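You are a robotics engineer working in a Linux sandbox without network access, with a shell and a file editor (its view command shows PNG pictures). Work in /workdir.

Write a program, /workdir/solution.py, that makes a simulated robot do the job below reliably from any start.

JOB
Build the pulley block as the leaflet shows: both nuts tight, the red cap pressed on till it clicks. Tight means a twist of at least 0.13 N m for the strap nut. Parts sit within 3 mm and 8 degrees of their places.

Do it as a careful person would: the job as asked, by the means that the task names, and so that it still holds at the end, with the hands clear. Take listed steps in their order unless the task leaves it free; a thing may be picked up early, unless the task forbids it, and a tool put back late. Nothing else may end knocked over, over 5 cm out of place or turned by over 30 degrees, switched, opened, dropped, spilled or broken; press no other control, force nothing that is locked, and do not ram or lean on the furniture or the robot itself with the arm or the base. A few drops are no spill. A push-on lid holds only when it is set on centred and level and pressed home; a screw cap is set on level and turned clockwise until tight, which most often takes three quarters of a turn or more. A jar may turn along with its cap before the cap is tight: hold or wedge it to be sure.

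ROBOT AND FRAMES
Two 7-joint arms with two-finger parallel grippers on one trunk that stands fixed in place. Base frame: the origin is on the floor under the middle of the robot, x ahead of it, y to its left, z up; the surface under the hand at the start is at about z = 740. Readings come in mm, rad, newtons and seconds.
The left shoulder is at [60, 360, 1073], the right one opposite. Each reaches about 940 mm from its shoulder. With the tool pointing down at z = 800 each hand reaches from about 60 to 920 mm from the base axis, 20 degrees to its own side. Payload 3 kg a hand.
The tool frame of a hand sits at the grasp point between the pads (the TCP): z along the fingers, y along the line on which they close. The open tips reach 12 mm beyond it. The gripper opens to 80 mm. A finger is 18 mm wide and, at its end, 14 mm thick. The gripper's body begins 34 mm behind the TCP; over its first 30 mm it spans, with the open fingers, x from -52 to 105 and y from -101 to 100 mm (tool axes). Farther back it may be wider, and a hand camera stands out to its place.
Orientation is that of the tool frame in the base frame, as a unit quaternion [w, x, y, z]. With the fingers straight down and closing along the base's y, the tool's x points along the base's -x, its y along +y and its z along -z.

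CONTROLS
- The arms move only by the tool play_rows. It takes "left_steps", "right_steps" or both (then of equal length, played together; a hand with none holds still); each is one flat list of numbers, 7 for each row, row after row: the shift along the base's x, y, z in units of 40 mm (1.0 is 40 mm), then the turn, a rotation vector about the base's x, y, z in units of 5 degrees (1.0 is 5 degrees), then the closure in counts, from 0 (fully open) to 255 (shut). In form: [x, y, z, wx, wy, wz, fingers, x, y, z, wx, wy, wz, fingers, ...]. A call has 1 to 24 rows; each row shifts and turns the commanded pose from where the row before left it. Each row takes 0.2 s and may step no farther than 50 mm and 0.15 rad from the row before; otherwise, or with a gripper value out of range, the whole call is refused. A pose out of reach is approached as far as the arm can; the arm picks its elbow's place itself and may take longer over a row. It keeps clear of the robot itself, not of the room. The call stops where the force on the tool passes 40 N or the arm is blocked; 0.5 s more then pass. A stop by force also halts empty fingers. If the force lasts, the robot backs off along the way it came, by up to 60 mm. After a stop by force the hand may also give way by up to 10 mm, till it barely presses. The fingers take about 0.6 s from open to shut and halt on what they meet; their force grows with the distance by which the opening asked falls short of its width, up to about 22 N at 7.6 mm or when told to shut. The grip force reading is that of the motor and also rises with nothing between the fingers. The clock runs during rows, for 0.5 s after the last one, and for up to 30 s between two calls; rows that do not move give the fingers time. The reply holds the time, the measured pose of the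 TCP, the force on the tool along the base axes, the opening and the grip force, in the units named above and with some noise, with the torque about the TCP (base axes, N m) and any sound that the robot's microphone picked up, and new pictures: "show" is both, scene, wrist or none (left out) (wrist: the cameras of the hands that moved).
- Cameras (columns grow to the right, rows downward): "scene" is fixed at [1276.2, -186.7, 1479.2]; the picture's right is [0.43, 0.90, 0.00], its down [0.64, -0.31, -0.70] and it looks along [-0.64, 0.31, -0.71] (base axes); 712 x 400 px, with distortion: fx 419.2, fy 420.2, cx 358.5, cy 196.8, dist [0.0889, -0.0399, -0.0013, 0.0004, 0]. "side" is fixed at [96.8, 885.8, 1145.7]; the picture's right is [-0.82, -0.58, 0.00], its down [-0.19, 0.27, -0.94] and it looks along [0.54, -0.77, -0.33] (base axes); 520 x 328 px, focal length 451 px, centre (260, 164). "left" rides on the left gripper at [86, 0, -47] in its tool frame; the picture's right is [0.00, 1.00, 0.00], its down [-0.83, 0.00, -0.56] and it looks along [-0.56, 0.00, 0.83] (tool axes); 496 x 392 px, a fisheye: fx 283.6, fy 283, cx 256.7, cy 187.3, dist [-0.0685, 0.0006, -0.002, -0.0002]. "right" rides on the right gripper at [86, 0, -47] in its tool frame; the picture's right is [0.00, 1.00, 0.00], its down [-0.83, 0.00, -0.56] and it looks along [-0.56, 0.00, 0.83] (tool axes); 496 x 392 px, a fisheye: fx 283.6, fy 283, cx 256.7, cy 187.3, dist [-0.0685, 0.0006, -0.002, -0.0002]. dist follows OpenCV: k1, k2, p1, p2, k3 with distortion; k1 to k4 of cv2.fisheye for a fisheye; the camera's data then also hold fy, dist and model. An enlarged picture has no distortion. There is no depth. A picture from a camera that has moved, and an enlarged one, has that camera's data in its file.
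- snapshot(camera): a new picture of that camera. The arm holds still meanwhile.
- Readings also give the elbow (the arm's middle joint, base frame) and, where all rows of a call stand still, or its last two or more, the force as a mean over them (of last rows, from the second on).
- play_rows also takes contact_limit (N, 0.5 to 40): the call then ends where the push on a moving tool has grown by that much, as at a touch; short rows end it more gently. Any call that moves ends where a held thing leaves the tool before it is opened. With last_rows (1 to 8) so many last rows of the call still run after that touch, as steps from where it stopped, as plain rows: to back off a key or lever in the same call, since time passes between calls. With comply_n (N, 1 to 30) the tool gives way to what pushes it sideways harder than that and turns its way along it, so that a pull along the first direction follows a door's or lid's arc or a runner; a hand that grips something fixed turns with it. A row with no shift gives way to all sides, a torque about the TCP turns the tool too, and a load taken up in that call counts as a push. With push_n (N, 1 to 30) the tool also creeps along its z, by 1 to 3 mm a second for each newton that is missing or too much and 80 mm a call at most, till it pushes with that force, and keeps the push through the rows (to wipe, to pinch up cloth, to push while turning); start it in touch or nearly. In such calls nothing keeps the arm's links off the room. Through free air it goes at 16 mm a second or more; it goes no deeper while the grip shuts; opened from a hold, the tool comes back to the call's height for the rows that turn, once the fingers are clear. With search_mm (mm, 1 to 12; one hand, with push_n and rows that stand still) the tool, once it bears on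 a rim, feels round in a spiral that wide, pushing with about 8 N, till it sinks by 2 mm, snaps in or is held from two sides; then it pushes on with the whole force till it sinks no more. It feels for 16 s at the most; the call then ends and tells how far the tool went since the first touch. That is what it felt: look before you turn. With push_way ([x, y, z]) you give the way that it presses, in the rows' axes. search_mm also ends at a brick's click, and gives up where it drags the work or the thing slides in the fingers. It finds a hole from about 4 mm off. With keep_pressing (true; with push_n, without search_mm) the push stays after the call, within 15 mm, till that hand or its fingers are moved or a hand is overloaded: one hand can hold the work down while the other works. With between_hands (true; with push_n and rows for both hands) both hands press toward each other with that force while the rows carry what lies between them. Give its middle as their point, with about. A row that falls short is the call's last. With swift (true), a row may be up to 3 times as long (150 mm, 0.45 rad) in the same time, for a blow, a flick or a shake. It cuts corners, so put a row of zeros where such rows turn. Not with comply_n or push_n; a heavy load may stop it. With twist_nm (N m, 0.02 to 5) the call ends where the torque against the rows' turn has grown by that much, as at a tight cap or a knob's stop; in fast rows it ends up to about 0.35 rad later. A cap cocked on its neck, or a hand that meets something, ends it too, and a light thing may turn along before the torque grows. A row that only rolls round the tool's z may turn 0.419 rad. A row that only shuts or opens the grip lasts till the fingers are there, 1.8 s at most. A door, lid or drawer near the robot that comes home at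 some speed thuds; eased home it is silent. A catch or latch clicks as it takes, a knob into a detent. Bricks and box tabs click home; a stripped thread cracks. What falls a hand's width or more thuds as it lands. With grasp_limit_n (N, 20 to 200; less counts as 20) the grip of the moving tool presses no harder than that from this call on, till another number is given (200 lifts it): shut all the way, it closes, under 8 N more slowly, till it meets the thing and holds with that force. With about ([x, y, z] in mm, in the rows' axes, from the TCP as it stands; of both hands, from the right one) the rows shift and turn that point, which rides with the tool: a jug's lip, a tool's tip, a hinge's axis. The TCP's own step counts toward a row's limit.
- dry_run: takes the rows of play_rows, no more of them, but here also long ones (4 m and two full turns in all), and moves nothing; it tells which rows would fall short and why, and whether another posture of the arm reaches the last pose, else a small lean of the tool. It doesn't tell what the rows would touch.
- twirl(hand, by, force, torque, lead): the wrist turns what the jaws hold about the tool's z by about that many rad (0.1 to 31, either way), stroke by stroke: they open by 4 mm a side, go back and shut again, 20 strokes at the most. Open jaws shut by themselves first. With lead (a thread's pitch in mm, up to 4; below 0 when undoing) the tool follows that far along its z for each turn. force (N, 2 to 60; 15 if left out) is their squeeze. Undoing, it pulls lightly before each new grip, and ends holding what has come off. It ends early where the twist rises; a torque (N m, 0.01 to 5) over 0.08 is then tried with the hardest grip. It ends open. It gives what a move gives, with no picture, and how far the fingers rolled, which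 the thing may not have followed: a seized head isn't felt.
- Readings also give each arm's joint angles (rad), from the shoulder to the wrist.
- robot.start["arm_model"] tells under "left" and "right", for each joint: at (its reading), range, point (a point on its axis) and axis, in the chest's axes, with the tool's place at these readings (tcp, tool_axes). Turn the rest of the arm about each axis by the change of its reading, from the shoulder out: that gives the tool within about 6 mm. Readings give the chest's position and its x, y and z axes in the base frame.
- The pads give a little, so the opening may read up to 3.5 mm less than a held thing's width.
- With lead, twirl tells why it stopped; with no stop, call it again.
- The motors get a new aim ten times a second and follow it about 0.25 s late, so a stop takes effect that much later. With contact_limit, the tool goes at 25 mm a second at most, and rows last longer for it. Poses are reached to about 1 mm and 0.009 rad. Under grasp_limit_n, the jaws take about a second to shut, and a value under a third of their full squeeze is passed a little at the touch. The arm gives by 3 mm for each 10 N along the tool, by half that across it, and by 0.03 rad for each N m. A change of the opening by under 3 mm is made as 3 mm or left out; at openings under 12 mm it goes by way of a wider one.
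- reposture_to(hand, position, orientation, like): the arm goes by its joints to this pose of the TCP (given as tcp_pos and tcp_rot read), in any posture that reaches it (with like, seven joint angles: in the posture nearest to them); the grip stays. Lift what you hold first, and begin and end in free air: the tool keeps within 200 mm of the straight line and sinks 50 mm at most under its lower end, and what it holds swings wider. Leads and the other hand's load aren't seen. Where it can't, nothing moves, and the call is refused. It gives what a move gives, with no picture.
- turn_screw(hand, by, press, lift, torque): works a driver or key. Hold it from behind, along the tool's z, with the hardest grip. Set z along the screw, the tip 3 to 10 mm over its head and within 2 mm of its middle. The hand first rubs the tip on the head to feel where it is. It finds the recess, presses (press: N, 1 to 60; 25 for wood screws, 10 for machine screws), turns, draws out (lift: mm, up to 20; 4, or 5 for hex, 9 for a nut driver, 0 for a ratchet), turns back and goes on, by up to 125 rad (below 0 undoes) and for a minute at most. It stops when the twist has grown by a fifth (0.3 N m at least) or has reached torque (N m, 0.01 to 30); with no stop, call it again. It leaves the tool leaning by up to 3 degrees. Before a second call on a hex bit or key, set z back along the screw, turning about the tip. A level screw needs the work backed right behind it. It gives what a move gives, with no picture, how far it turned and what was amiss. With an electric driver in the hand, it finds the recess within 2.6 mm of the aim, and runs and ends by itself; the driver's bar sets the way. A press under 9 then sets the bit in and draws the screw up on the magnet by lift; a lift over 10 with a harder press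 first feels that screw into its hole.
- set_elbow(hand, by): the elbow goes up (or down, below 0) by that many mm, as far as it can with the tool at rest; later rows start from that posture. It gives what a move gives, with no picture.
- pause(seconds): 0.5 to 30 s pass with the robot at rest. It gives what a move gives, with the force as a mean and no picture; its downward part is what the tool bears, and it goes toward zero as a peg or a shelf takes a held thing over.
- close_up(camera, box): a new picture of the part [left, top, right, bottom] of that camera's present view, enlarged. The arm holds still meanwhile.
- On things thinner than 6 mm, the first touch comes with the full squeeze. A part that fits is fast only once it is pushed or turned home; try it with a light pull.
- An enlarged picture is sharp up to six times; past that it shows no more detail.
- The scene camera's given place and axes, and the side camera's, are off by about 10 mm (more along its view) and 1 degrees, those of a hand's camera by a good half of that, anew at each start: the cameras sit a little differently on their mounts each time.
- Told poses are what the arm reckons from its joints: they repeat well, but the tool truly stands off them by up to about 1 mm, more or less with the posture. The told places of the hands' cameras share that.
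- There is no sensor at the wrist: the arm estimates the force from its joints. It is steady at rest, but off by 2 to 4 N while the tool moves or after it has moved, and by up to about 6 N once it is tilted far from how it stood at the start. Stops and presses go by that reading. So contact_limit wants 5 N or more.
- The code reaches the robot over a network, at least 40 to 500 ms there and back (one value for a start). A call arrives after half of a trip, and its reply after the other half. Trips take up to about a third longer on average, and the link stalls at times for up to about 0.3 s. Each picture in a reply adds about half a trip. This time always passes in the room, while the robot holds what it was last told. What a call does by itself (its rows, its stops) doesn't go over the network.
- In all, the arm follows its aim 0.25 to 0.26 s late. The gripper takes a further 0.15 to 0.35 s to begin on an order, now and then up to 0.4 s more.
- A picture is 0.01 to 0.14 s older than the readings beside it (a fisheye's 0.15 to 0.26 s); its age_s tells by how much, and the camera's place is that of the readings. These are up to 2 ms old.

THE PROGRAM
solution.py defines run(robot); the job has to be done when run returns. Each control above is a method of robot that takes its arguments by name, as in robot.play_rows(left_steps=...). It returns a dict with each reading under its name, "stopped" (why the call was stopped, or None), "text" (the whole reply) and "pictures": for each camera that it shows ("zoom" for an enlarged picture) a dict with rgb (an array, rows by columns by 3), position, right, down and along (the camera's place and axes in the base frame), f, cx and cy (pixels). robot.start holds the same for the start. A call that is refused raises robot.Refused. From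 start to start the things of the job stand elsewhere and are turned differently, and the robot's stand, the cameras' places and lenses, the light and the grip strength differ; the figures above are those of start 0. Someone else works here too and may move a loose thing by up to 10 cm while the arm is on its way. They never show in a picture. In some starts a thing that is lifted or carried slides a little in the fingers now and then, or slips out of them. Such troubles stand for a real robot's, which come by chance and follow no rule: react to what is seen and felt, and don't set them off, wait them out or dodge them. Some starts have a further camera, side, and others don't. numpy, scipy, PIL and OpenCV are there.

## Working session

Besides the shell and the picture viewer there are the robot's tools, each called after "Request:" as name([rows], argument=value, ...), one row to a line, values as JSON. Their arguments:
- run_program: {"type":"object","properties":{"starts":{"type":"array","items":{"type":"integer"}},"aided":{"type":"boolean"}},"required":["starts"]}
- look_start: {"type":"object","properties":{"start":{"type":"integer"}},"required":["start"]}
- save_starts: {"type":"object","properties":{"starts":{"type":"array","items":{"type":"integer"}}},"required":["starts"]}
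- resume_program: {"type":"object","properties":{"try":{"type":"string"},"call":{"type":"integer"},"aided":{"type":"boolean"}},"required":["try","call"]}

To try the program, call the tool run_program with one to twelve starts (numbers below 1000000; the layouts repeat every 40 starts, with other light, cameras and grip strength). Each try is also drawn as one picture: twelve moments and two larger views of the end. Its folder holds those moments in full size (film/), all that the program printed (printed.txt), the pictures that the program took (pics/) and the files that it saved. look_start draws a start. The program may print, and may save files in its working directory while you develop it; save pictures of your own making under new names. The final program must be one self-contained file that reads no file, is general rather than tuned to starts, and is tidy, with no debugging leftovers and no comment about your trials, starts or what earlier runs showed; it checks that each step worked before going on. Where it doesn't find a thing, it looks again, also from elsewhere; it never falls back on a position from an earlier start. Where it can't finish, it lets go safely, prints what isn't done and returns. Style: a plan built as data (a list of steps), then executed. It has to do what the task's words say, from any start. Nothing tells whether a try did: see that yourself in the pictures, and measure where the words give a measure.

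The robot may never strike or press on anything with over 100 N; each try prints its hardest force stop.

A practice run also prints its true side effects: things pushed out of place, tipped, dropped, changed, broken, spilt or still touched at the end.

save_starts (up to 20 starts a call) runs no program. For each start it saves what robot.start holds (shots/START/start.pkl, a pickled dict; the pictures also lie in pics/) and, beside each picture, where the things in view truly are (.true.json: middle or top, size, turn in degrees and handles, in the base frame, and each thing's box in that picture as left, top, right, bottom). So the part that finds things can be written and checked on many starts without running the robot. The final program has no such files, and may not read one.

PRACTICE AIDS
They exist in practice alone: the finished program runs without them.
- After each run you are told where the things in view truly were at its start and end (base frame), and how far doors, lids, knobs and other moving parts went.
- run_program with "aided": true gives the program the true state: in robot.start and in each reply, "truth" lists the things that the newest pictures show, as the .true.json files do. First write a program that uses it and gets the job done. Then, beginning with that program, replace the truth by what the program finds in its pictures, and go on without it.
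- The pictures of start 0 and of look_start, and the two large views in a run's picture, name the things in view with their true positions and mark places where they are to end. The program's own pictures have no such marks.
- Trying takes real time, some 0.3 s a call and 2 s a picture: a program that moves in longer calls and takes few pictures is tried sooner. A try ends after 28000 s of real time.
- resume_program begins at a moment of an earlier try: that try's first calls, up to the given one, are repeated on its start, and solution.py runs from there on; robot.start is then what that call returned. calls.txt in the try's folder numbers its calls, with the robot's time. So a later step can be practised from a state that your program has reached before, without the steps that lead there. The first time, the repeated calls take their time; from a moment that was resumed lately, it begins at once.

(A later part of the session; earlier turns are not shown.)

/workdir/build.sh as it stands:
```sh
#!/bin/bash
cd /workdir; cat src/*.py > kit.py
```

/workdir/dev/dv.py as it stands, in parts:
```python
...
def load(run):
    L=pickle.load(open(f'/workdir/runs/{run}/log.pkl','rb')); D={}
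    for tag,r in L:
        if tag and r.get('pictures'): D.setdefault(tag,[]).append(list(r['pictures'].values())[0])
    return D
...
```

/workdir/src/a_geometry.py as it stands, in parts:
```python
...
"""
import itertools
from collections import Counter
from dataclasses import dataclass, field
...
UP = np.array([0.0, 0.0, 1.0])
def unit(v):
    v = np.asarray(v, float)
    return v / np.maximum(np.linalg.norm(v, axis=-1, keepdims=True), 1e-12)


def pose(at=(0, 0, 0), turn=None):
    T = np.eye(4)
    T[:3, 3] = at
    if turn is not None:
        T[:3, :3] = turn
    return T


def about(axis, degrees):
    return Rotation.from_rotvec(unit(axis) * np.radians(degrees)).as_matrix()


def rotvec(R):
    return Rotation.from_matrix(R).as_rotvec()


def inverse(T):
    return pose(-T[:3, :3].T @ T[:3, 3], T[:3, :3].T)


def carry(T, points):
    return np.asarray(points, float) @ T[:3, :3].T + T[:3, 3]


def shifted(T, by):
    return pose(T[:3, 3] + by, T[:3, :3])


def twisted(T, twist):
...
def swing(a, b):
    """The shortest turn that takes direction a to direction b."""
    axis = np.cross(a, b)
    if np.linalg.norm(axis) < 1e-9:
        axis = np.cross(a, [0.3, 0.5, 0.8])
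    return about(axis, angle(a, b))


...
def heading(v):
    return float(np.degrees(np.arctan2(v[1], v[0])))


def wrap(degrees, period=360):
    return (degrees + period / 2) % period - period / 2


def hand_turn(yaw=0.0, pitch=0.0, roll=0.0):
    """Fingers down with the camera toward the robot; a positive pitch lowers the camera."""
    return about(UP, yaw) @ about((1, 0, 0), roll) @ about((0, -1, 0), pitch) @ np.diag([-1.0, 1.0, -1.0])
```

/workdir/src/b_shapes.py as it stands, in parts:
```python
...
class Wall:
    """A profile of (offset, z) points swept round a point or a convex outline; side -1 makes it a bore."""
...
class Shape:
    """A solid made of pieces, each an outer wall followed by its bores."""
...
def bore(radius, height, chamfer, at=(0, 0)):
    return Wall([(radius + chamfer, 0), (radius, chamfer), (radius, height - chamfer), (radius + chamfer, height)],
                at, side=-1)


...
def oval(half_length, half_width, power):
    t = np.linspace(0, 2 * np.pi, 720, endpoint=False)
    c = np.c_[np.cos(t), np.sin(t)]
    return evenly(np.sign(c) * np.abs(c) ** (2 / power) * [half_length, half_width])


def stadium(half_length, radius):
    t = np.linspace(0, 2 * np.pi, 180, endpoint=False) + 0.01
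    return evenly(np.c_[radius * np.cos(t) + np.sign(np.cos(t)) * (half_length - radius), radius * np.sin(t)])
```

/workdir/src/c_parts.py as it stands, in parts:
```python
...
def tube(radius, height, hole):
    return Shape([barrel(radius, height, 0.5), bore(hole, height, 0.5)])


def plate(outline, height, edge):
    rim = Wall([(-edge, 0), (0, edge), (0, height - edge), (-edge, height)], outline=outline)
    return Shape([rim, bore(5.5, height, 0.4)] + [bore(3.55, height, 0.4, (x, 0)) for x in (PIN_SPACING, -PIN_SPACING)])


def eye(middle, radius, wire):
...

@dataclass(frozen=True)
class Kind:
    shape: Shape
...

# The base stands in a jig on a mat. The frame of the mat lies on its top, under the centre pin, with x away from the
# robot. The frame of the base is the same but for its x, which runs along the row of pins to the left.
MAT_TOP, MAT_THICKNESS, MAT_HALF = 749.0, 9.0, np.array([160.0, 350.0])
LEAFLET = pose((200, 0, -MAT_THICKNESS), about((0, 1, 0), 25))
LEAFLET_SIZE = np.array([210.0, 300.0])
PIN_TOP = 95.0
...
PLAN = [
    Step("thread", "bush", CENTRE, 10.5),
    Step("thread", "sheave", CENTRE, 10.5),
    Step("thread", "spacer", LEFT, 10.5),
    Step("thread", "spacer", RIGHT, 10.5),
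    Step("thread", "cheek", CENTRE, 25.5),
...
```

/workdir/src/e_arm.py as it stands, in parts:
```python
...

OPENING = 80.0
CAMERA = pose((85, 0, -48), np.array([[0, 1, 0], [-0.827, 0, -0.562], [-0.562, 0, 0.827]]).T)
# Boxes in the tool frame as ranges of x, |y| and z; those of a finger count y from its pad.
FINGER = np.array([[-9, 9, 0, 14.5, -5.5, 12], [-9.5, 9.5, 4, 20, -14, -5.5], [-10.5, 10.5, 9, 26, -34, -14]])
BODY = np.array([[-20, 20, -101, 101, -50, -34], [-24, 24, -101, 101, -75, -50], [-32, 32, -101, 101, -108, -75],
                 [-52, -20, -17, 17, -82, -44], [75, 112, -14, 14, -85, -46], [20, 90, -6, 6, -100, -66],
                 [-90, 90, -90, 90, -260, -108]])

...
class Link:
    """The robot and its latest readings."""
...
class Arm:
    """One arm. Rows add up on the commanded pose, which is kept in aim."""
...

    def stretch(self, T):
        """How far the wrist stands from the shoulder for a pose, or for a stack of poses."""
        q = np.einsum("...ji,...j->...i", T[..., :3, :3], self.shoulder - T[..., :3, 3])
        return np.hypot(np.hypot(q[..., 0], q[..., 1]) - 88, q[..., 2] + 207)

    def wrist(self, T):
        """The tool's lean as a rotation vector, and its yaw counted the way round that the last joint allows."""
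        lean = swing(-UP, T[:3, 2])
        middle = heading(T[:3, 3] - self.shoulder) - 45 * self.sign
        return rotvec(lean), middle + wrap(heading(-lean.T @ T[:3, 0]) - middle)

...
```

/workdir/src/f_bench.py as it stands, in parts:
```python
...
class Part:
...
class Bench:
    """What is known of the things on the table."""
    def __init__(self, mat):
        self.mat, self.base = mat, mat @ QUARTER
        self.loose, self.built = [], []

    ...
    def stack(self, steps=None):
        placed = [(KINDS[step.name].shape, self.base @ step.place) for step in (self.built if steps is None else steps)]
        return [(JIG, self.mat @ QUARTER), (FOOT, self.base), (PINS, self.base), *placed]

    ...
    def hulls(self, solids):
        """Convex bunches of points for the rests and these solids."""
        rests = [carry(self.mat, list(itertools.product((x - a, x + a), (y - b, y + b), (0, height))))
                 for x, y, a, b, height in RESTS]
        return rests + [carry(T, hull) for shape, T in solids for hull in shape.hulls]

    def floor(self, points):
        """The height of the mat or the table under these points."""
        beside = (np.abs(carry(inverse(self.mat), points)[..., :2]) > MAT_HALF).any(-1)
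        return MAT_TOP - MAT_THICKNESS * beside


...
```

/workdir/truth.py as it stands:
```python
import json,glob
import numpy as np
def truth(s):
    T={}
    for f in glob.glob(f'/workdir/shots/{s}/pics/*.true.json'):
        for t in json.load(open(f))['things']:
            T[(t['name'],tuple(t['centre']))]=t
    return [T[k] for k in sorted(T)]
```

```bash
cd /workdir; cat > /tmp/l.py <<'E'
from dv import *
C=pickle.load(open('/workdir/dev/cals.pkl','rb'))
for r,c in C.items():
    a,b=c['left'][1],c['right'][1]; print(r,a[:3,3],b[:3,3],'%.1f %.1f'%(heading(a[:3,0]),heading(b[:3,0])),a[:2,2]*57,b[:2,2]*57)
from truth import truth
print(truth(0)[3]); print(truth(0)[-1]); print([x for x in truth(0) if 'eye' in x['name']])
import collections
print(collections.Counter(tuple(np.round([x for x in truth(s) if 'strap' in x['name']][0]['centre'][:2]).tolist()) for s in range(40)))
for s in (0,1,3,4,6,8,11,12,16,22,23,26,30,31):
    m,P=pickle.load(open(f'/workdir/dev/lay_{s}.pkl','rb')); print(s,len(P),end='; ')
E
./py /tmp/l.py
```

```text
018_start0 [715.7  100.15 748.73] [714.16 101.3  749.26] 90.1 90.2 [-0.11  0.05] [-0.    0.05]
018_start3 [614.66  50.78 749.67] [615.16  50.05 749.55] 89.9 89.9 [ 0.03 -0.24] [ 0.11 -0.03]
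019_start1 [665.58 -49.99 748.72] [665.09 -50.92 748.77] 90.0 90.1 [-0.12  0.01] [-0.04  0.28]
019_start11 [764.83 100.16 749.5 ] [765.14  99.95 749.85] 90.0 89.9 [-0.07 -0.09] [-0.03 -0.02]
019_start12 [714.29  50.62 748.46] [714.86  50.35 749.57] 90.0 89.9 [ 0.12 -0.06] [0.03 0.08]
019_start16 [614.66  99.92 750.  ] [614.16 100.63 749.03] 89.9 90.0 [ 0.01 -0.07] [0.03 0.06]
019_start22 [665.11 -49.94 748.12] [664.98 -48.72 749.68] 90.1 90.0 [-0.08 -0.06] [-0.18  0.06]
019_start23 [564.53 -50.64 748.63] [565.01 -50.18 750.09] 90.1 90.2 [ 0.02 -0.31] [-0.04  0.1 ]
019_start26 [614.88  49.69 749.54] [615.04  50.08 748.82] 90.0 90.0 [-0.08 -0.12] [-0.02  0.05]
019_start30 [714.64  50.92 747.4 ] [715.22  50.19 748.59] 90.3 90.0 [0.02 0.01] [0.01 0.08]
019_start31 [665.02  51.01 748.86] [664.54  50.81 749.33] 90.2 90.1 [-0.04 -0.02] [-0.02  0.1 ]
019_start4 [716.19   0.69 749.43] [715.66  -0.41 749.55] 90.2 90.0 [-0.18  0.03] [-0.19  0.07]
019_start6 [714.95  50.5  748.76] [714.64  50.57 749.  ] 90.1 90.0 [-0.03 -0.13] [0.01 0.04]
019_start8 [614.48  51.31 749.71] [614.32  50.67 748.65] 90.1 90.1 [ 0.01 -0.19] [0.01 0.01]
{'name': 'black spacer', 'centre': [775.0, 303.0, 756.0], 'size': [18.0, 18.0, 15.0], 'yaw': 47.0, 'tilt': 0, 'foot_top_z': [749.0, 764.0], 'box': [224, 269, 236, 283]}
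{'name': 'white sheave', 'centre': [749.0, 485.0, 747.0], 'size': [56.0, 56.0, 14.0], 'yaw': -83.0, 'tilt': 0, 'foot_top_z': [740.0, 754.0], 'box': [322, 244, 357, 274]}
[{'name': 'large head eye', 'centre': [602.0, 64.0, 755.0], 'size': [61.0, 38.0, 15.0], 'yaw': -168.0, 'tilt': 6, 'foot_top_z': [745.0, 766.0], 'box': [59, 172, 83, 209]}, {'name': 'small becket eye', 'centre': [622.0, 129.0, 755.0], 'size': [48.0, 22.0, 15.0], 'yaw': -174.0, 'tilt': 11, 'foot_top_z': [743.0, 767.0], 'box': [97, 186, 116, 218]}]
Counter({(775.0, 0.0): 6, (825.0, 50.0): 5, (775.0, -50.0): 4, (825.0, 100.0): 3, (725.0, 0.0): 3, (725.0, 50.0): 3, (775.0, 100.0): 3, (825.0, 0.0): 2, (825.0, -50.0): 2, (725.0, 100.0): 2, (775.0, 50.0): 2, (675.0, 100.0): 1, (875.0, 100.0): 1, (675.0, 0.0): 1, (725.0, -50.0): 1, (675.0, -50.0): 1})
0 20; 1 20; 3 19; 4 20; 6 19; 8 20; 11 20; 12 18; 16 20; 22 18; 23 20; 26 18; 30 19; 31 19; 
```

```bash
cd /workdir; ./py - <<'E'
import re
p='/workdir/src/c_parts.py'; s=open(p).read()
a=s.index('@dataclass(frozen=True)\nclass Kind'); b=s.index('# The base stands in a jig')
s=s[:a]+'''@dataclass(frozen=True, eq=False)
class Kind:
    shape: Shape
    colour: str
    width: float  # between the pads
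    band: tuple  # the heights between which the pads hold it
    rests: tuple = (0,)  # the tilts about its y at which it may lie
    holds: tuple = (0,)  # the places along its x at which the pads may hold it
    round: bool = True
    flips: bool = True  # either face may be the top


SHEAVE = Shape([Wall([(28, 0), (28, 1.7), (23.5, 7), (28, 12.3), (28, 14)]), bore(8.4, 14, 1.0)])
NUT = Shape([Wall([(7.5, 0), (7.5, 6.5), (10.6, 6.51), (10.6, 17)]), Wall([(3.2, 0), (3.2, 17)], side=-1)])
CAP = Shape([Wall([(9.5, 0), (9.5, 11.8), (0.1, 14.2)]), Wall([(5, 0), (5, 10), (0.1, 10.01)], side=-1)])
KINDS = {
    "bush": Kind(tube(8, 14.4, 5.4), "brass", 16, (0, 14.4), (0, 90)),
    "spacer": Kind(tube(9, 15, 3.4), "black", 18, (0, 15), (0, 90)),
    "washer": Kind(tube(12, 4, 5.4), "brass", 24, (0, 4)),
    "sheave": Kind(SHEAVE, "pale", 56, (0, 14), (0, 12)),
    "nut": Kind(NUT, "brass", 21.2, (6.5, 17), (0, 90, 180), flips=False),
    "cap": Kind(CAP, "red", 19, (3, 11.8), (0, 90, 180), flips=False),
    "cheek": Kind(plate(oval(63, 29.5, 2.56), 7, 0.6), "teak", 59, (0, 7), round=False),
    "strap": Kind(plate(stadium(55, 11), 4, 0.4), "pale", 22, (0, 4), holds=(0, -20, 20, -36, 36), round=False),
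    "large eye": Kind(eye(33, 14, 3.5), "pale", 18, (0, 15), (-2, 6), round=False),
    "small eye": Kind(eye(27, 8, 2.5), "pale", 18, (0, 15), (0, 11), round=False),
}

'''+s[b:]
open(p,'w').write(s)

p='/workdir/src/e_arm.py'; s=open(p).read()
s=s.replace('''                 [-90, 90, -90, 90, -260, -108]])''','''                 [-55, 90, -55, 55, -160, -108]])''')
s=s.replace('''    def stretch(self, T):
        """How far the wrist stands from the shoulder for a pose, or for a stack of poses."""
        q = np.einsum("...ji,...j->...i", T[..., :3, :3], self.shoulder - T[..., :3, 3])
        return np.hypot(np.hypot(q[..., 0], q[..., 1]) - 88, q[..., 2] + 207)
''','''    def joints(self, T):
        """Where the last two joints stand for a pose, or for a stack of poses."""
        along = T[..., :3, 2]
        last = T[..., :3, 3] - 207 * along
        back = self.shoulder - last
        return last, last + 88 * unit(back - along * (back * along).sum(-1, keepdims=True))

    def stretch(self, T):
        return np.linalg.norm(self.joints(T)[1] - self.shoulder, axis=-1)

    def winding(self, T):
        """How far the last joint is turned from the middle of its range."""
        return np.abs(wrap(heading(T[..., :3, 1]) - 90 - heading(T[..., :3, 3] - self.shoulder) + 45 * self.sign))

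    def reaches(self, T):
        return (self.stretch(T) < REACH) & (self.winding(T) < 150) & (lean(T) < 50)

    def nearest(self, T):
        """T, drawn toward the shoulder till it is in reach."""
        for _ in range(100):
            if self.stretch(T) > REACH + 1:
                T = shifted(T, 3 * unit((self.shoulder - T[:3, 3]) * [1, 1, 0]))
        return T
''')
s=s.replace("OPENING = 80.0\n","OPENING = 80.0\nREACH = 716.0  # from the shoulder to the wrist\n")
s=s.replace("lean = swing(-UP, T[:3, 2])","tip = swing(-UP, T[:3, 2])").replace("return rotvec(lean), middle + wrap(heading(-lean.T @ T[:3, 0]) - middle)","return rotvec(tip), middle + wrap(heading(-tip.T @ T[:3, 0]) - middle)")
open(p,'w').write(s)

p='/workdir/src/a_geometry.py'; s=open(p).read()
s=s.replace('''    return float(np.degrees(np.arctan2(v[1], v[0])))
''','''    return np.degrees(np.arctan2(v[..., 1], v[..., 0]))


def lean(T):
    """The angle between the tool's z and straight down, for a pose or a stack of poses."""
    return np.degrees(np.arccos(np.clip(-T[..., 2, 2], -1, 1)))
''').replace("import itertools\n","import functools\nimport itertools\n")
s=s.replace('''    return np.asarray(points, float) @ T[:3, :3].T + T[:3, 3]
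''','''    return np.asarray(points, float) @ T[:3, :3].T + T[:3, 3]


def carry_all(poses, points):
    """The points as each of a stack of poses carries them."""
    return points @ poses[:, :3, :3].transpose(0, 2, 1) + poses[:, None, :3, 3]
''').replace('''    return pose(T[:3, 3] + by, T[:3, :3])
''','''    moved = np.array(T)
    moved[..., :3, 3] += by
    return moved
''')
open(p,'w').write(s)
E
cat > src/h_terrain.py <<'E'


# ---------------------------------------------------------------- keeping clear


def surface(boxes, spacing):
    points = []
    for box in boxes:
        axes = [np.linspace(low, high, int(np.ceil((high - low) / spacing)) + 1) for low, high in box.reshape(3, 2)]
        grid = np.stack(np.meshgrid(*axes), -1).reshape(-1, 3)
        points.append(grid[((grid == box[0::2]) | (grid == box[1::2])).any(1)])
    return np.vstack(points)


BODY_POINTS = surface(BODY, 12)


@functools.lru_cache(64)
def finger_points(narrow, wide):
    """Points on what the fingers sweep between two openings."""
    one = surface(FINGER + np.array([0, 0, narrow, wide, 0, 0]) / 2, 4.6)
    return np.vstack([one, one * [1, -1, 1]])


class Terrain:
    """A height map of the bench in the mat's frame, grown by a margin for the fingers, the hand and the wrist."""
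    CELL, CORNER, SIZE = 1.5, np.array([-330.0, -600.0]), (480, 820)
    MARGINS = {"fingers": (1.5, 1), "near": (4.5, 1), "hand": (6, 4), "wrist": (55, 50)}

    def __init__(self, bench, solids, target=None, margin=0.0):
        """The piece of the target that the pads hold is no obstacle to the fingers."""
        self.frame = inverse(bench.mat @ pose([*self.CORNER, 0]))[:2] / self.CELL
        x, y = (corner + self.CELL * cells for corner, cells in zip(self.CORNER, np.ogrid[:self.SIZE[0], :self.SIZE[1]]))
        table = MAT_TOP - MAT_THICKNESS
        ground = np.where((np.abs(x) < MAT_HALF[0]) & (np.abs(y) < MAT_HALF[1]), MAT_TOP, table)
        slope = np.clip((x - LEAFLET[0, 3]) / LEAFLET[0, 2], 0, LEAFLET_SIZE[1]) * LEAFLET[2, 2]
        ground = np.maximum(ground, table + slope * (np.abs(y) < LEAFLET_SIZE[0] + 3)).astype(np.float32)
        own = [carry(target.pose, hull) for hull in target.shape.hulls] if target else []
        bare = self.raised(ground, bench.hulls(solids) + own[1:])
        whole = self.raised(bare, own[:1])
        self.maps = {}
        for level, (aside, above) in self.MARGINS.items():
            kernel = np.ones([2 * round((aside + margin) / self.CELL) + 1] * 2, np.uint8)
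            self.maps[level] = cv2.dilate(bare if level in ("fingers", "near") else whole, kernel) + above + margin

    def cells(self, points):
        """Column and row of each point."""
        return points @ self.frame[::-1, :3].T + self.frame[::-1, 3]

    def raised(self, heights, hulls):
        tops = np.zeros_like(heights)
        for hull in sorted(hulls, key=lambda hull: hull[:, 2].max()):
            outline = cv2.convexHull(np.round(self.cells(hull)).astype(np.int32))
            cv2.fillConvexPoly(tops, outline, float(hull[:, 2].max()))
        return np.maximum(heights, tops)

    def rise(self, level, bunches):
        """How far each bunch of points has to rise to be clear; below zero where it is clear already."""
        cells = self.cells(bunches).astype(np.float32)
        heights = cv2.remap(self.maps[level], cells, None, cv2.INTER_NEAREST, borderMode=cv2.BORDER_REPLICATE)
        return (heights - bunches[..., 2]).max(-1)

    def lift(self, arm, poses, narrow, wide):
        """The same for the arm at a stack of poses, its fingers moving between two openings."""
        last, wrist = arm.joints(poses)
        links = np.stack([last] + [wrist + share * (arm.shoulder - wrist) for share in (0, 0.12, 0.24)], 1)
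        return np.max([self.rise("fingers", carry_all(poses, finger_points(narrow, wide))),
                       self.rise("hand", carry_all(poses, BODY_POINTS)), self.rise("wrist", links)], 0)
E
cat > src/i_planning.py <<'E'


# ---------------------------------------------------------------- planning a move

SLACK = 9.0  # by how much the fingers open beyond a part's width
PAD_DEPTH = 7.0  # how far beyond the TCP the pads hold a part
RELAY_COST = 20.0


@dataclass
class Move:
    """An arm takes a part at pick and lets it go at put, from where it comes to rest at goal."""
    arm: Arm
    part: Part
    pick: np.ndarray
    frame: np.ndarray  # the part's pose, turned within its symmetry so that it is carried onto goal
    put: np.ndarray
    goal: np.ndarray
    cost: float
    final: bool = True


@functools.cache
def grasps(kind):
    """The grasps on a kind of part: turns of its frame, and the tool's poses in that frame with their costs."""
    middle, plain = np.mean(kind.band), kind.round or len(kind.shape.pieces) > 1
    turns = np.array([pose(turn=about(UP, yaw)) for yaw in range(0, 360, 15 if kind.round else 360)])
    yaws = (0,) if kind.round else (0, 180, -15, 15, 165, 195) if plain else (0, 180)
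    tools, costs = [], []
    for yaw, pitch, roll, hold, off in itertools.product(yaws, range(-180, 180, 6), (0,) if plain else range(-12, 13, 3),
                                                         kind.holds, (0, -3, 3, -6, 6)):
        if kind.round or abs(pitch) < 50:
            R = hand_turn(yaw) @ about((1, 0, 0), roll) @ about((0, 1, 0), -pitch)
            tools.append(pose([hold, 0, middle] - R @ [off, 0, PAD_DEPTH], R))
            costs.append(abs(roll) + abs(hold) / 8 + abs(off) / 2 + abs(wrap(yaw, 180)) / 8)
    return turns, np.array(tools), np.array(costs)


def purchase(kind, held):
    """For each pose of the part in the tool, how much of its band lies on the pad that has less of it."""
    heights = np.linspace(*kind.band, 30)
    axis = np.stack([held[:, :3, 3] + z * held[:, :3, 2] for z in heights], 1)
    if not kind.round:
        nearest = ([0, 0, PAD_DEPTH] - held[:, :3, 3]) * held[:, :3, 0]
        axis += np.clip(nearest.sum(1), min(kind.holds), max(kind.holds))[:, None, None] * held[:, None, :3, 0]
    sides = np.stack([axis + sign * kind.width / 2 * held[:, None, :3, 1] for sign in (1, -1)])
    return ((np.abs(sides[..., 0]) < 8.5) & (np.abs(sides[..., 2] - 3.25) < 8.75)).mean(-1).min(0) * np.ptp(kind.band)


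def strain(arm, poses, shunned):
    """The cost of the arm's posture; poses like those at which something went wrong cost more."""
    cost = (lean(poses) / 14) ** 2 + np.maximum(arm.stretch(poses) - 690, 0) / 8 + (arm.winding(poses) / 70) ** 2
    for T in shunned:
        alike = (poses[:, :3, :3] * T[:3, :3]).sum((1, 2)) > 2.75
        cost += 6 * (alike & (np.linalg.norm(poses[:, :3, 3] - T[:3, 3], axis=1) < 30))
    return cost


def picks(arm, part, bench, terrain):
    """For each grasp that can be had, the best way to take it: (tool poses, the part's frames, costs)."""
    kind = part.kind
    turns, tools, costs = grasps(kind)
    frames = part.pose @ turns
    poses = frames[:, None] @ tools
    turn, grasp = np.nonzero(arm.reaches(poses) & (np.abs(poses[..., 2, 1]) < 0.37))
    if not len(turn):
        return None
    poses, frames = poses[turn, grasp], frames[turn]
    poses = shifted(poses, np.maximum(terrain.lift(arm, poses, kind.width, kind.width + SLACK), 0)[:, None] * UP)
    tight = terrain.rise("near", carry_all(poses, finger_points(kind.width, kind.width + SLACK))) > 1
    share = purchase(kind, np.linalg.inv(poses) @ frames) / min(np.ptp(kind.band), 10)
    costs = costs[grasp] + strain(arm, poses, bench.shunned) + 5 * tight + 14 * np.maximum(1 - share, 0)
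    order = np.argsort(costs + 1e3 * (share < 0.45))[:(share >= 0.45).sum()]
    best = order[np.unique(grasp[order], return_index=True)[1]]
    return (poses[best], frames[best], costs[best]) if len(best) else None


def moves(arm, part, taken, goals, extras, bench, terrain, fall, upright=False):
    """The moves that carry a part from these picks to these goals, the best first.

    The part falls where the hand cannot follow it down: fall gives the greatest height and the cost of each mm.
    """
    poses, frames, costs = taken
    puts = goals[:, None] @ (np.linalg.inv(frames) @ poses)
    usable = arm.reaches(puts)
    if upright:
        usable &= (lean(puts) < 2) & (np.linalg.norm(puts[..., :2, 3] - goals[:, None, :2, 3], axis=-1) < 1.5)
    goal, pick = np.nonzero(usable)
    puts = puts[goal, pick]
    costs = costs[pick] + extras[goal] + strain(arm, puts, bench.shunned)
    some = np.argsort(costs)[:1200]
    if not len(some):
        return []
    drops = np.maximum(terrain.lift(arm, puts[some], part.kind.width, part.kind.width + SLACK), 0)
    found = [Move(arm, part, poses[pick[k]], frames[pick[k]], shifted(puts[k], drop * UP), goals[goal[k]],
                  costs[k] + fall[1] * drop) for k, drop in zip(some, drops) if drop <= fall[0]]
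    return sorted(found, key=lambda move: move.cost)


def alike(kind, T):
    """The poses in which a part looks as it does at T."""
    yaws = range(0, 360, 15 if kind.round else 180 if len(kind.shape.pieces) == 1 else 360)
    flip = pose([0, 0, kind.shape.high[2]], about((1, 0, 0), 180))
    return np.array([T @ pose(turn=about(UP, yaw)) @ side for yaw in yaws for side in (np.eye(4), flip)[:1 + kind.flips]])


class Planner:
    """Finds the next move of a part toward its place: straight there, or else by way of a free spot on the mat."""

    def __init__(self, arms, bench, step):
        self.arms, self.bench, self.step = arms, bench, step

    def takes(self, part, solids):
        terrain = Terrain(self.bench, solids, part)
        return [(arm, taken) for arm in self.arms if (taken := picks(arm, part, self.bench, terrain))]

    def direct(self, part, takes, terrain):
        step = self.step
        goals = alike(part.kind, self.bench.base @ step.place)
        fall = (max(PIN_TOP - 25 - step.seat, 4), 0.4 if "eye" in part.name else 0.1)
        found = [move for arm, taken in takes for move in
                 moves(arm, part, taken, goals, np.zeros(len(goals)), self.bench, terrain, fall, step.action != "thread")[:1]]
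        return min(found, key=lambda move: move.cost, default=None)

    def spots(self, part, terrain):
        """Free places on the mat, those first that both arms reach well."""
        grid = np.array(list(itertools.product(range(-130, 131, 20), range(-320, 321, 20), [0])))
        grid = carry(self.bench.mat, grid)
        room = min(part.kind.width / 2 + 15, 35)
        disc = np.array([(x, y, 5) for x in np.linspace(-room, room, 9) for y in np.linspace(-room, room, 9)
                         if np.hypot(x, y) <= room])
        grid = grid[terrain.rise("hand", grid[:, None] + disc) < 0]
        far = np.max([np.linalg.norm((grid - arm.shoulder)[:, :2], axis=1) for arm in self.arms], 0)
        spots = []
        for point in grid[np.argsort(np.maximum(far, 700) + np.linalg.norm(grid - part.middle, axis=1) / 10)]:
            if all(np.linalg.norm(point - other) > 50 for other in spots):
                spots.append(point)
        return spots[:8]

    def resting(self, part, spot, rest, terrain):
        """Poses in which the part may be let go at this spot so as to lie at the tilt rest, and their costs."""
        shape, goals, extras = part.shape, [], []
        inner = np.vstack([shape.middle + share * (shape.skin - shape.middle) for share in (1, 0.75, 0.5, 0.25)])
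        tips = (0, -7, 7, -14, 14, -21, 21) if len(part.kind.rests) > 1 and part.kind.width < 25 and part.kind.round else (0,)
        for yaw, tip, side in itertools.product(range(0, 360, 15), tips, (1, -1) if rest else (1,)):
            R = about(UP, yaw) @ about((0, 1, 0), side * rest + tip)
            if rest and R[0, 2] > -0.7:
                continue  # a lying part is easiest to stand up with its top toward the robot
            T = pose([*(spot - R @ shape.middle)[:2], MAT_TOP - (shape.skin @ R[2]).min()], R)
            flip = pose([0, 0, shape.high[2]], about((1, 0, 0), 180))
            goals += [T, T @ flip][:1 + part.kind.flips]
            extras += [(tip / 10) ** 2] * (1 + part.kind.flips)
        goals, extras = np.array(goals), np.array(extras)
        points = carry_all(goals, inner) * [1, 1, 0] + [0, 0, MAT_TOP + 5]
        free = (terrain.rise("hand", points) < 0) & (self.bench.floor(points) == MAT_TOP).all(1)
        return goals[free], extras[free]

    def relay(self, part, takes, solids, terrain):
        """The best move to a free spot: one from which the part goes straight on, or else one that tilts it less."""
        spots, found = self.spots(part, terrain), []
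        for rest in (0, 90) if part.tilt > 60 else (0,):
            for spot in spots:
                goals, extras = self.resting(part, spot, rest, terrain)
                for arm, taken in takes if len(goals) else []:
                    options = moves(arm, part, taken, goals, extras, self.bench, terrain, (2.5, 1))
                    distinct = {} if part.kind.round else {round(heading(move.goal[:3, 0]) / 45): move for move in options[::-1]}
                    for move in sorted(distinct.values(), key=lambda move: move.cost)[:4] or options[:1]:
                        there = Part(part.name, move.goal).plain()
                        there = Part(part.name, pose([*there.middle[:2], MAT_TOP])) if part.kind.round else there
                        onward = None if rest else self.direct(there, self.takes(there, solids), terrain)
                        if rest or onward:
                            move.cost, move.final = move.cost + RELAY_COST + (onward.cost if onward else 50), False
                            found.append(move)
                if len(found) >= 3:
                    break
            if found:
                break
        return min(found, key=lambda move: move.cost, default=None)

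    def best(self, parts):
        found, studied = [], []
        for part in parts:
            solids = self.bench.solids(without=[part])
            studied.append((part, self.takes(part, solids), solids, Terrain(self.bench, solids)))
            found.append(self.direct(part, studied[-1][1], studied[-1][3]))
        for study in studied:
            if study[1] and not any(move and move.cost < RELAY_COST + 12 for move in found):
                found.append(self.relay(*study))
        return min(filter(None, found), key=lambda move: move.cost, default=None)
E
sed -i 's/self.loose, self.built = \[\], \[\]/self.loose, self.built, self.shunned = [], [], []/' src/f_bench.py
./build.sh
cat > dev/plan1.py <<'E'
from dv import *
import sys,time
from truth import truth
NAME={'bronze bush':'bush','black spacer':'spacer','white sheave':'sheave','teak cheek':'cheek','steel strap':'strap','small becket eye':'small eye','large head eye':'large eye'}
class R: start=pickle.load(open('/workdir/shots/0/start.pkl','rb'))
link=Link(R); arms=[Arm(link,s) for s in('left','right')]
def bench_of(s):
    T=truth(s); st=[x for x in T if 'strap' in x['name']][0]['centre']
    b=Bench(pose((st[0]-110,st[1],749)))
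    try: old=[Part(n,p) for n,p in pickle.load(open(f'/workdir/dev/lay_{s}.pkl','rb'))[1]]
    except FileNotFoundError: old=[]
    for x in T:
        if x['name'] not in NAME: continue
        n=NAME[x['name']]; t=min(x['tilt'],180-x['tilt']); c=np.array(x['centre'])+[0,0,.5]
        near=[p for p in old if p.name==n and np.linalg.norm(p.middle-c)<6]
        if near and (t>3 or 'eye' in n): Rm=near[0].pose[:3,:3]
        elif n=='sheave': Rm=about(UP,90)@about((0,1,0),t)
        else: Rm=about(UP,x['yaw'])@about((0,1,0),t)
        p=Part(n,pose(c-Rm@KINDS[n].shape.middle,Rm))
        if n not in('cheek','strap'): sk=carry(p.pose,p.shape.skin); p.pose[2,3]-=(sk[:,2]-b.floor(sk)).min()
        b.loose.append(p.plain())
    b.loose+=[p for p in old if p.name in('nut','cap','washer')]
    return b
def desc(T):
    R=T[:3,:3]; yaw=heading(R[:,1])-90; r=about(UP,-yaw)@R
    return '(%d %d %d y%d p%d r%d)'%(*T[:3,3],wrap(yaw),np.degrees(np.arctan2(r[0,2],-r[2,2])),np.degrees(np.arcsin(R[2,1])))
if __name__=='__main__':
  verbose='-v' in sys.argv
  for s in map(int,[a for a in sys.argv[1:] if a!='-v']):
    b=bench_of(s); t=time.time(); notes=[]
    for step in PLAN:
        for k in range(4):
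            parts=[p for p in b.loose if p.name==step.name] if k==0 else [part]
            if not parts: break
            m=Planner(arms,b,step).best(parts)
            if m is None: notes.append('NONE %s %s'%(step.name,[((p.middle-b.mat[:3,3]).round(),round(p.tilt)) for p in parts])); b.loose.remove(parts[0]); break
            txt='%s %s %s->%s drop %.0f cost %.0f%s'%(step.name,m.arm.side[0],desc(m.pick),desc(m.put),(m.put@inverse(m.pick)@m.frame)[2,3]-m.goal[2,3],m.cost,'' if m.final else ' RELAY')
            if verbose or not m.final or m.cost>22: notes.append(txt)
            b.loose.remove(m.part)
            if m.final: break
            part=Part(m.part.name,m.goal).plain()
            if part.kind.round and part.tilt<40: part=Part(part.name,pose([*part.middle[:2],749]))
            b.loose.append(part)
        b.built.append(step)
    print(s,b.mat[:2,3],'%.0fs'%(time.time()-t)); [print('   ',n) for n in notes]; sys.stdout.flush()
E
./py dev/plan1.py -v 0
```

```text
0 [715. 100.] 10s
    bush l (556 257 763 y-59 p0 r0)->(715 100 814 y-60 p0 r0) drop 40 cost 4
    sheave l (735 376 763 y-45 p0 r0)->(715 100 814 y-60 p0 r0) drop 40 cost 4
    spacer l (617 342 763 y-45 p0 r0)->(715 143 813 y-60 p0 r0) drop 39 cost 4
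    spacer l (611 391 763 y-45 p0 r0)->(714 56 813 y-75 p0 r0) drop 39 cost 4
    cheek l (610 -168 767 y-89 p0 r0)->(715 100 814 y-90 p0 r0) drop 29 cost 3
    bush l (626 260 763 y-59 p0 r0)->(714 100 814 y-60 p0 r0) drop 18 cost 2
    sheave l (597 465 760 y-49 p3 r-9)->(715 99 814 y-60 p-6 r0) drop 18 cost 3
    small eye l (635 130 766 y5 p6 r1)->(715 143 813 y-90 p-6 r0) drop 17 cost 14
    large eye r (621 68 765 y11 p7 r0)->(715 56 813 y90 p0 r0) drop 17 cost 13
    cheek r (715 -169 767 y90 p12 r0)->(715 98 814 y90 p12 r0) drop 8 cost 3
    bush l (849 266 763 y-30 p6 r0)->(714 100 817 y-75 p6 r0) drop 0 cost 1
    sheave l (749 487 754 y-105 p0 r0)->(713 102 817 y-60 p0 r0) drop 0 cost 3
    spacer l (775 303 763 y-45 p0 r0)->(715 143 818 y-75 p0 r0) drop 0 cost 0
    spacer l (697 470 755 y-93 p-42 r0)->(710 51 826 y45 p48 r0) drop 11 cost 25
    cheek r (820 -169 767 y90 p12 r0)->(715 98 831 y90 p12 r0) drop 2 cost 2
    NONE strap [(array([110.,   0.,  10.]), 0)]
    nut r (887 -189 758 y0 p21 r0)->(604 -81 768 y75 p17 r0) drop 0 cost 27 RELAY
    nut l (605 -80 767 y-90 p0 r0)->(715 144 848 y-60 p0 r0) drop 0 cost 0
    nut l (777 136 770 y-135 p20 r-2)->(584 20 770 y-75 p11 r0) drop 0 cost 30 RELAY
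    nut l (585 20 767 y-75 p0 r0)->(715 56 848 y-75 p0 r0) drop 0 cost 0
    washer l (566 144 762 y-74 p0 r0)->(714 99 842 y-60 p0 r0) drop -0 cost 4
    cap r (859 -72 764 y29 p23 r0)->(604 -81 765 y75 p17 r0) drop 0 cost 28 RELAY
    cap l (605 -80 763 y-90 p0 r0)->(715 100 848 y-60 p0 r0) drop 0 cost 0
```

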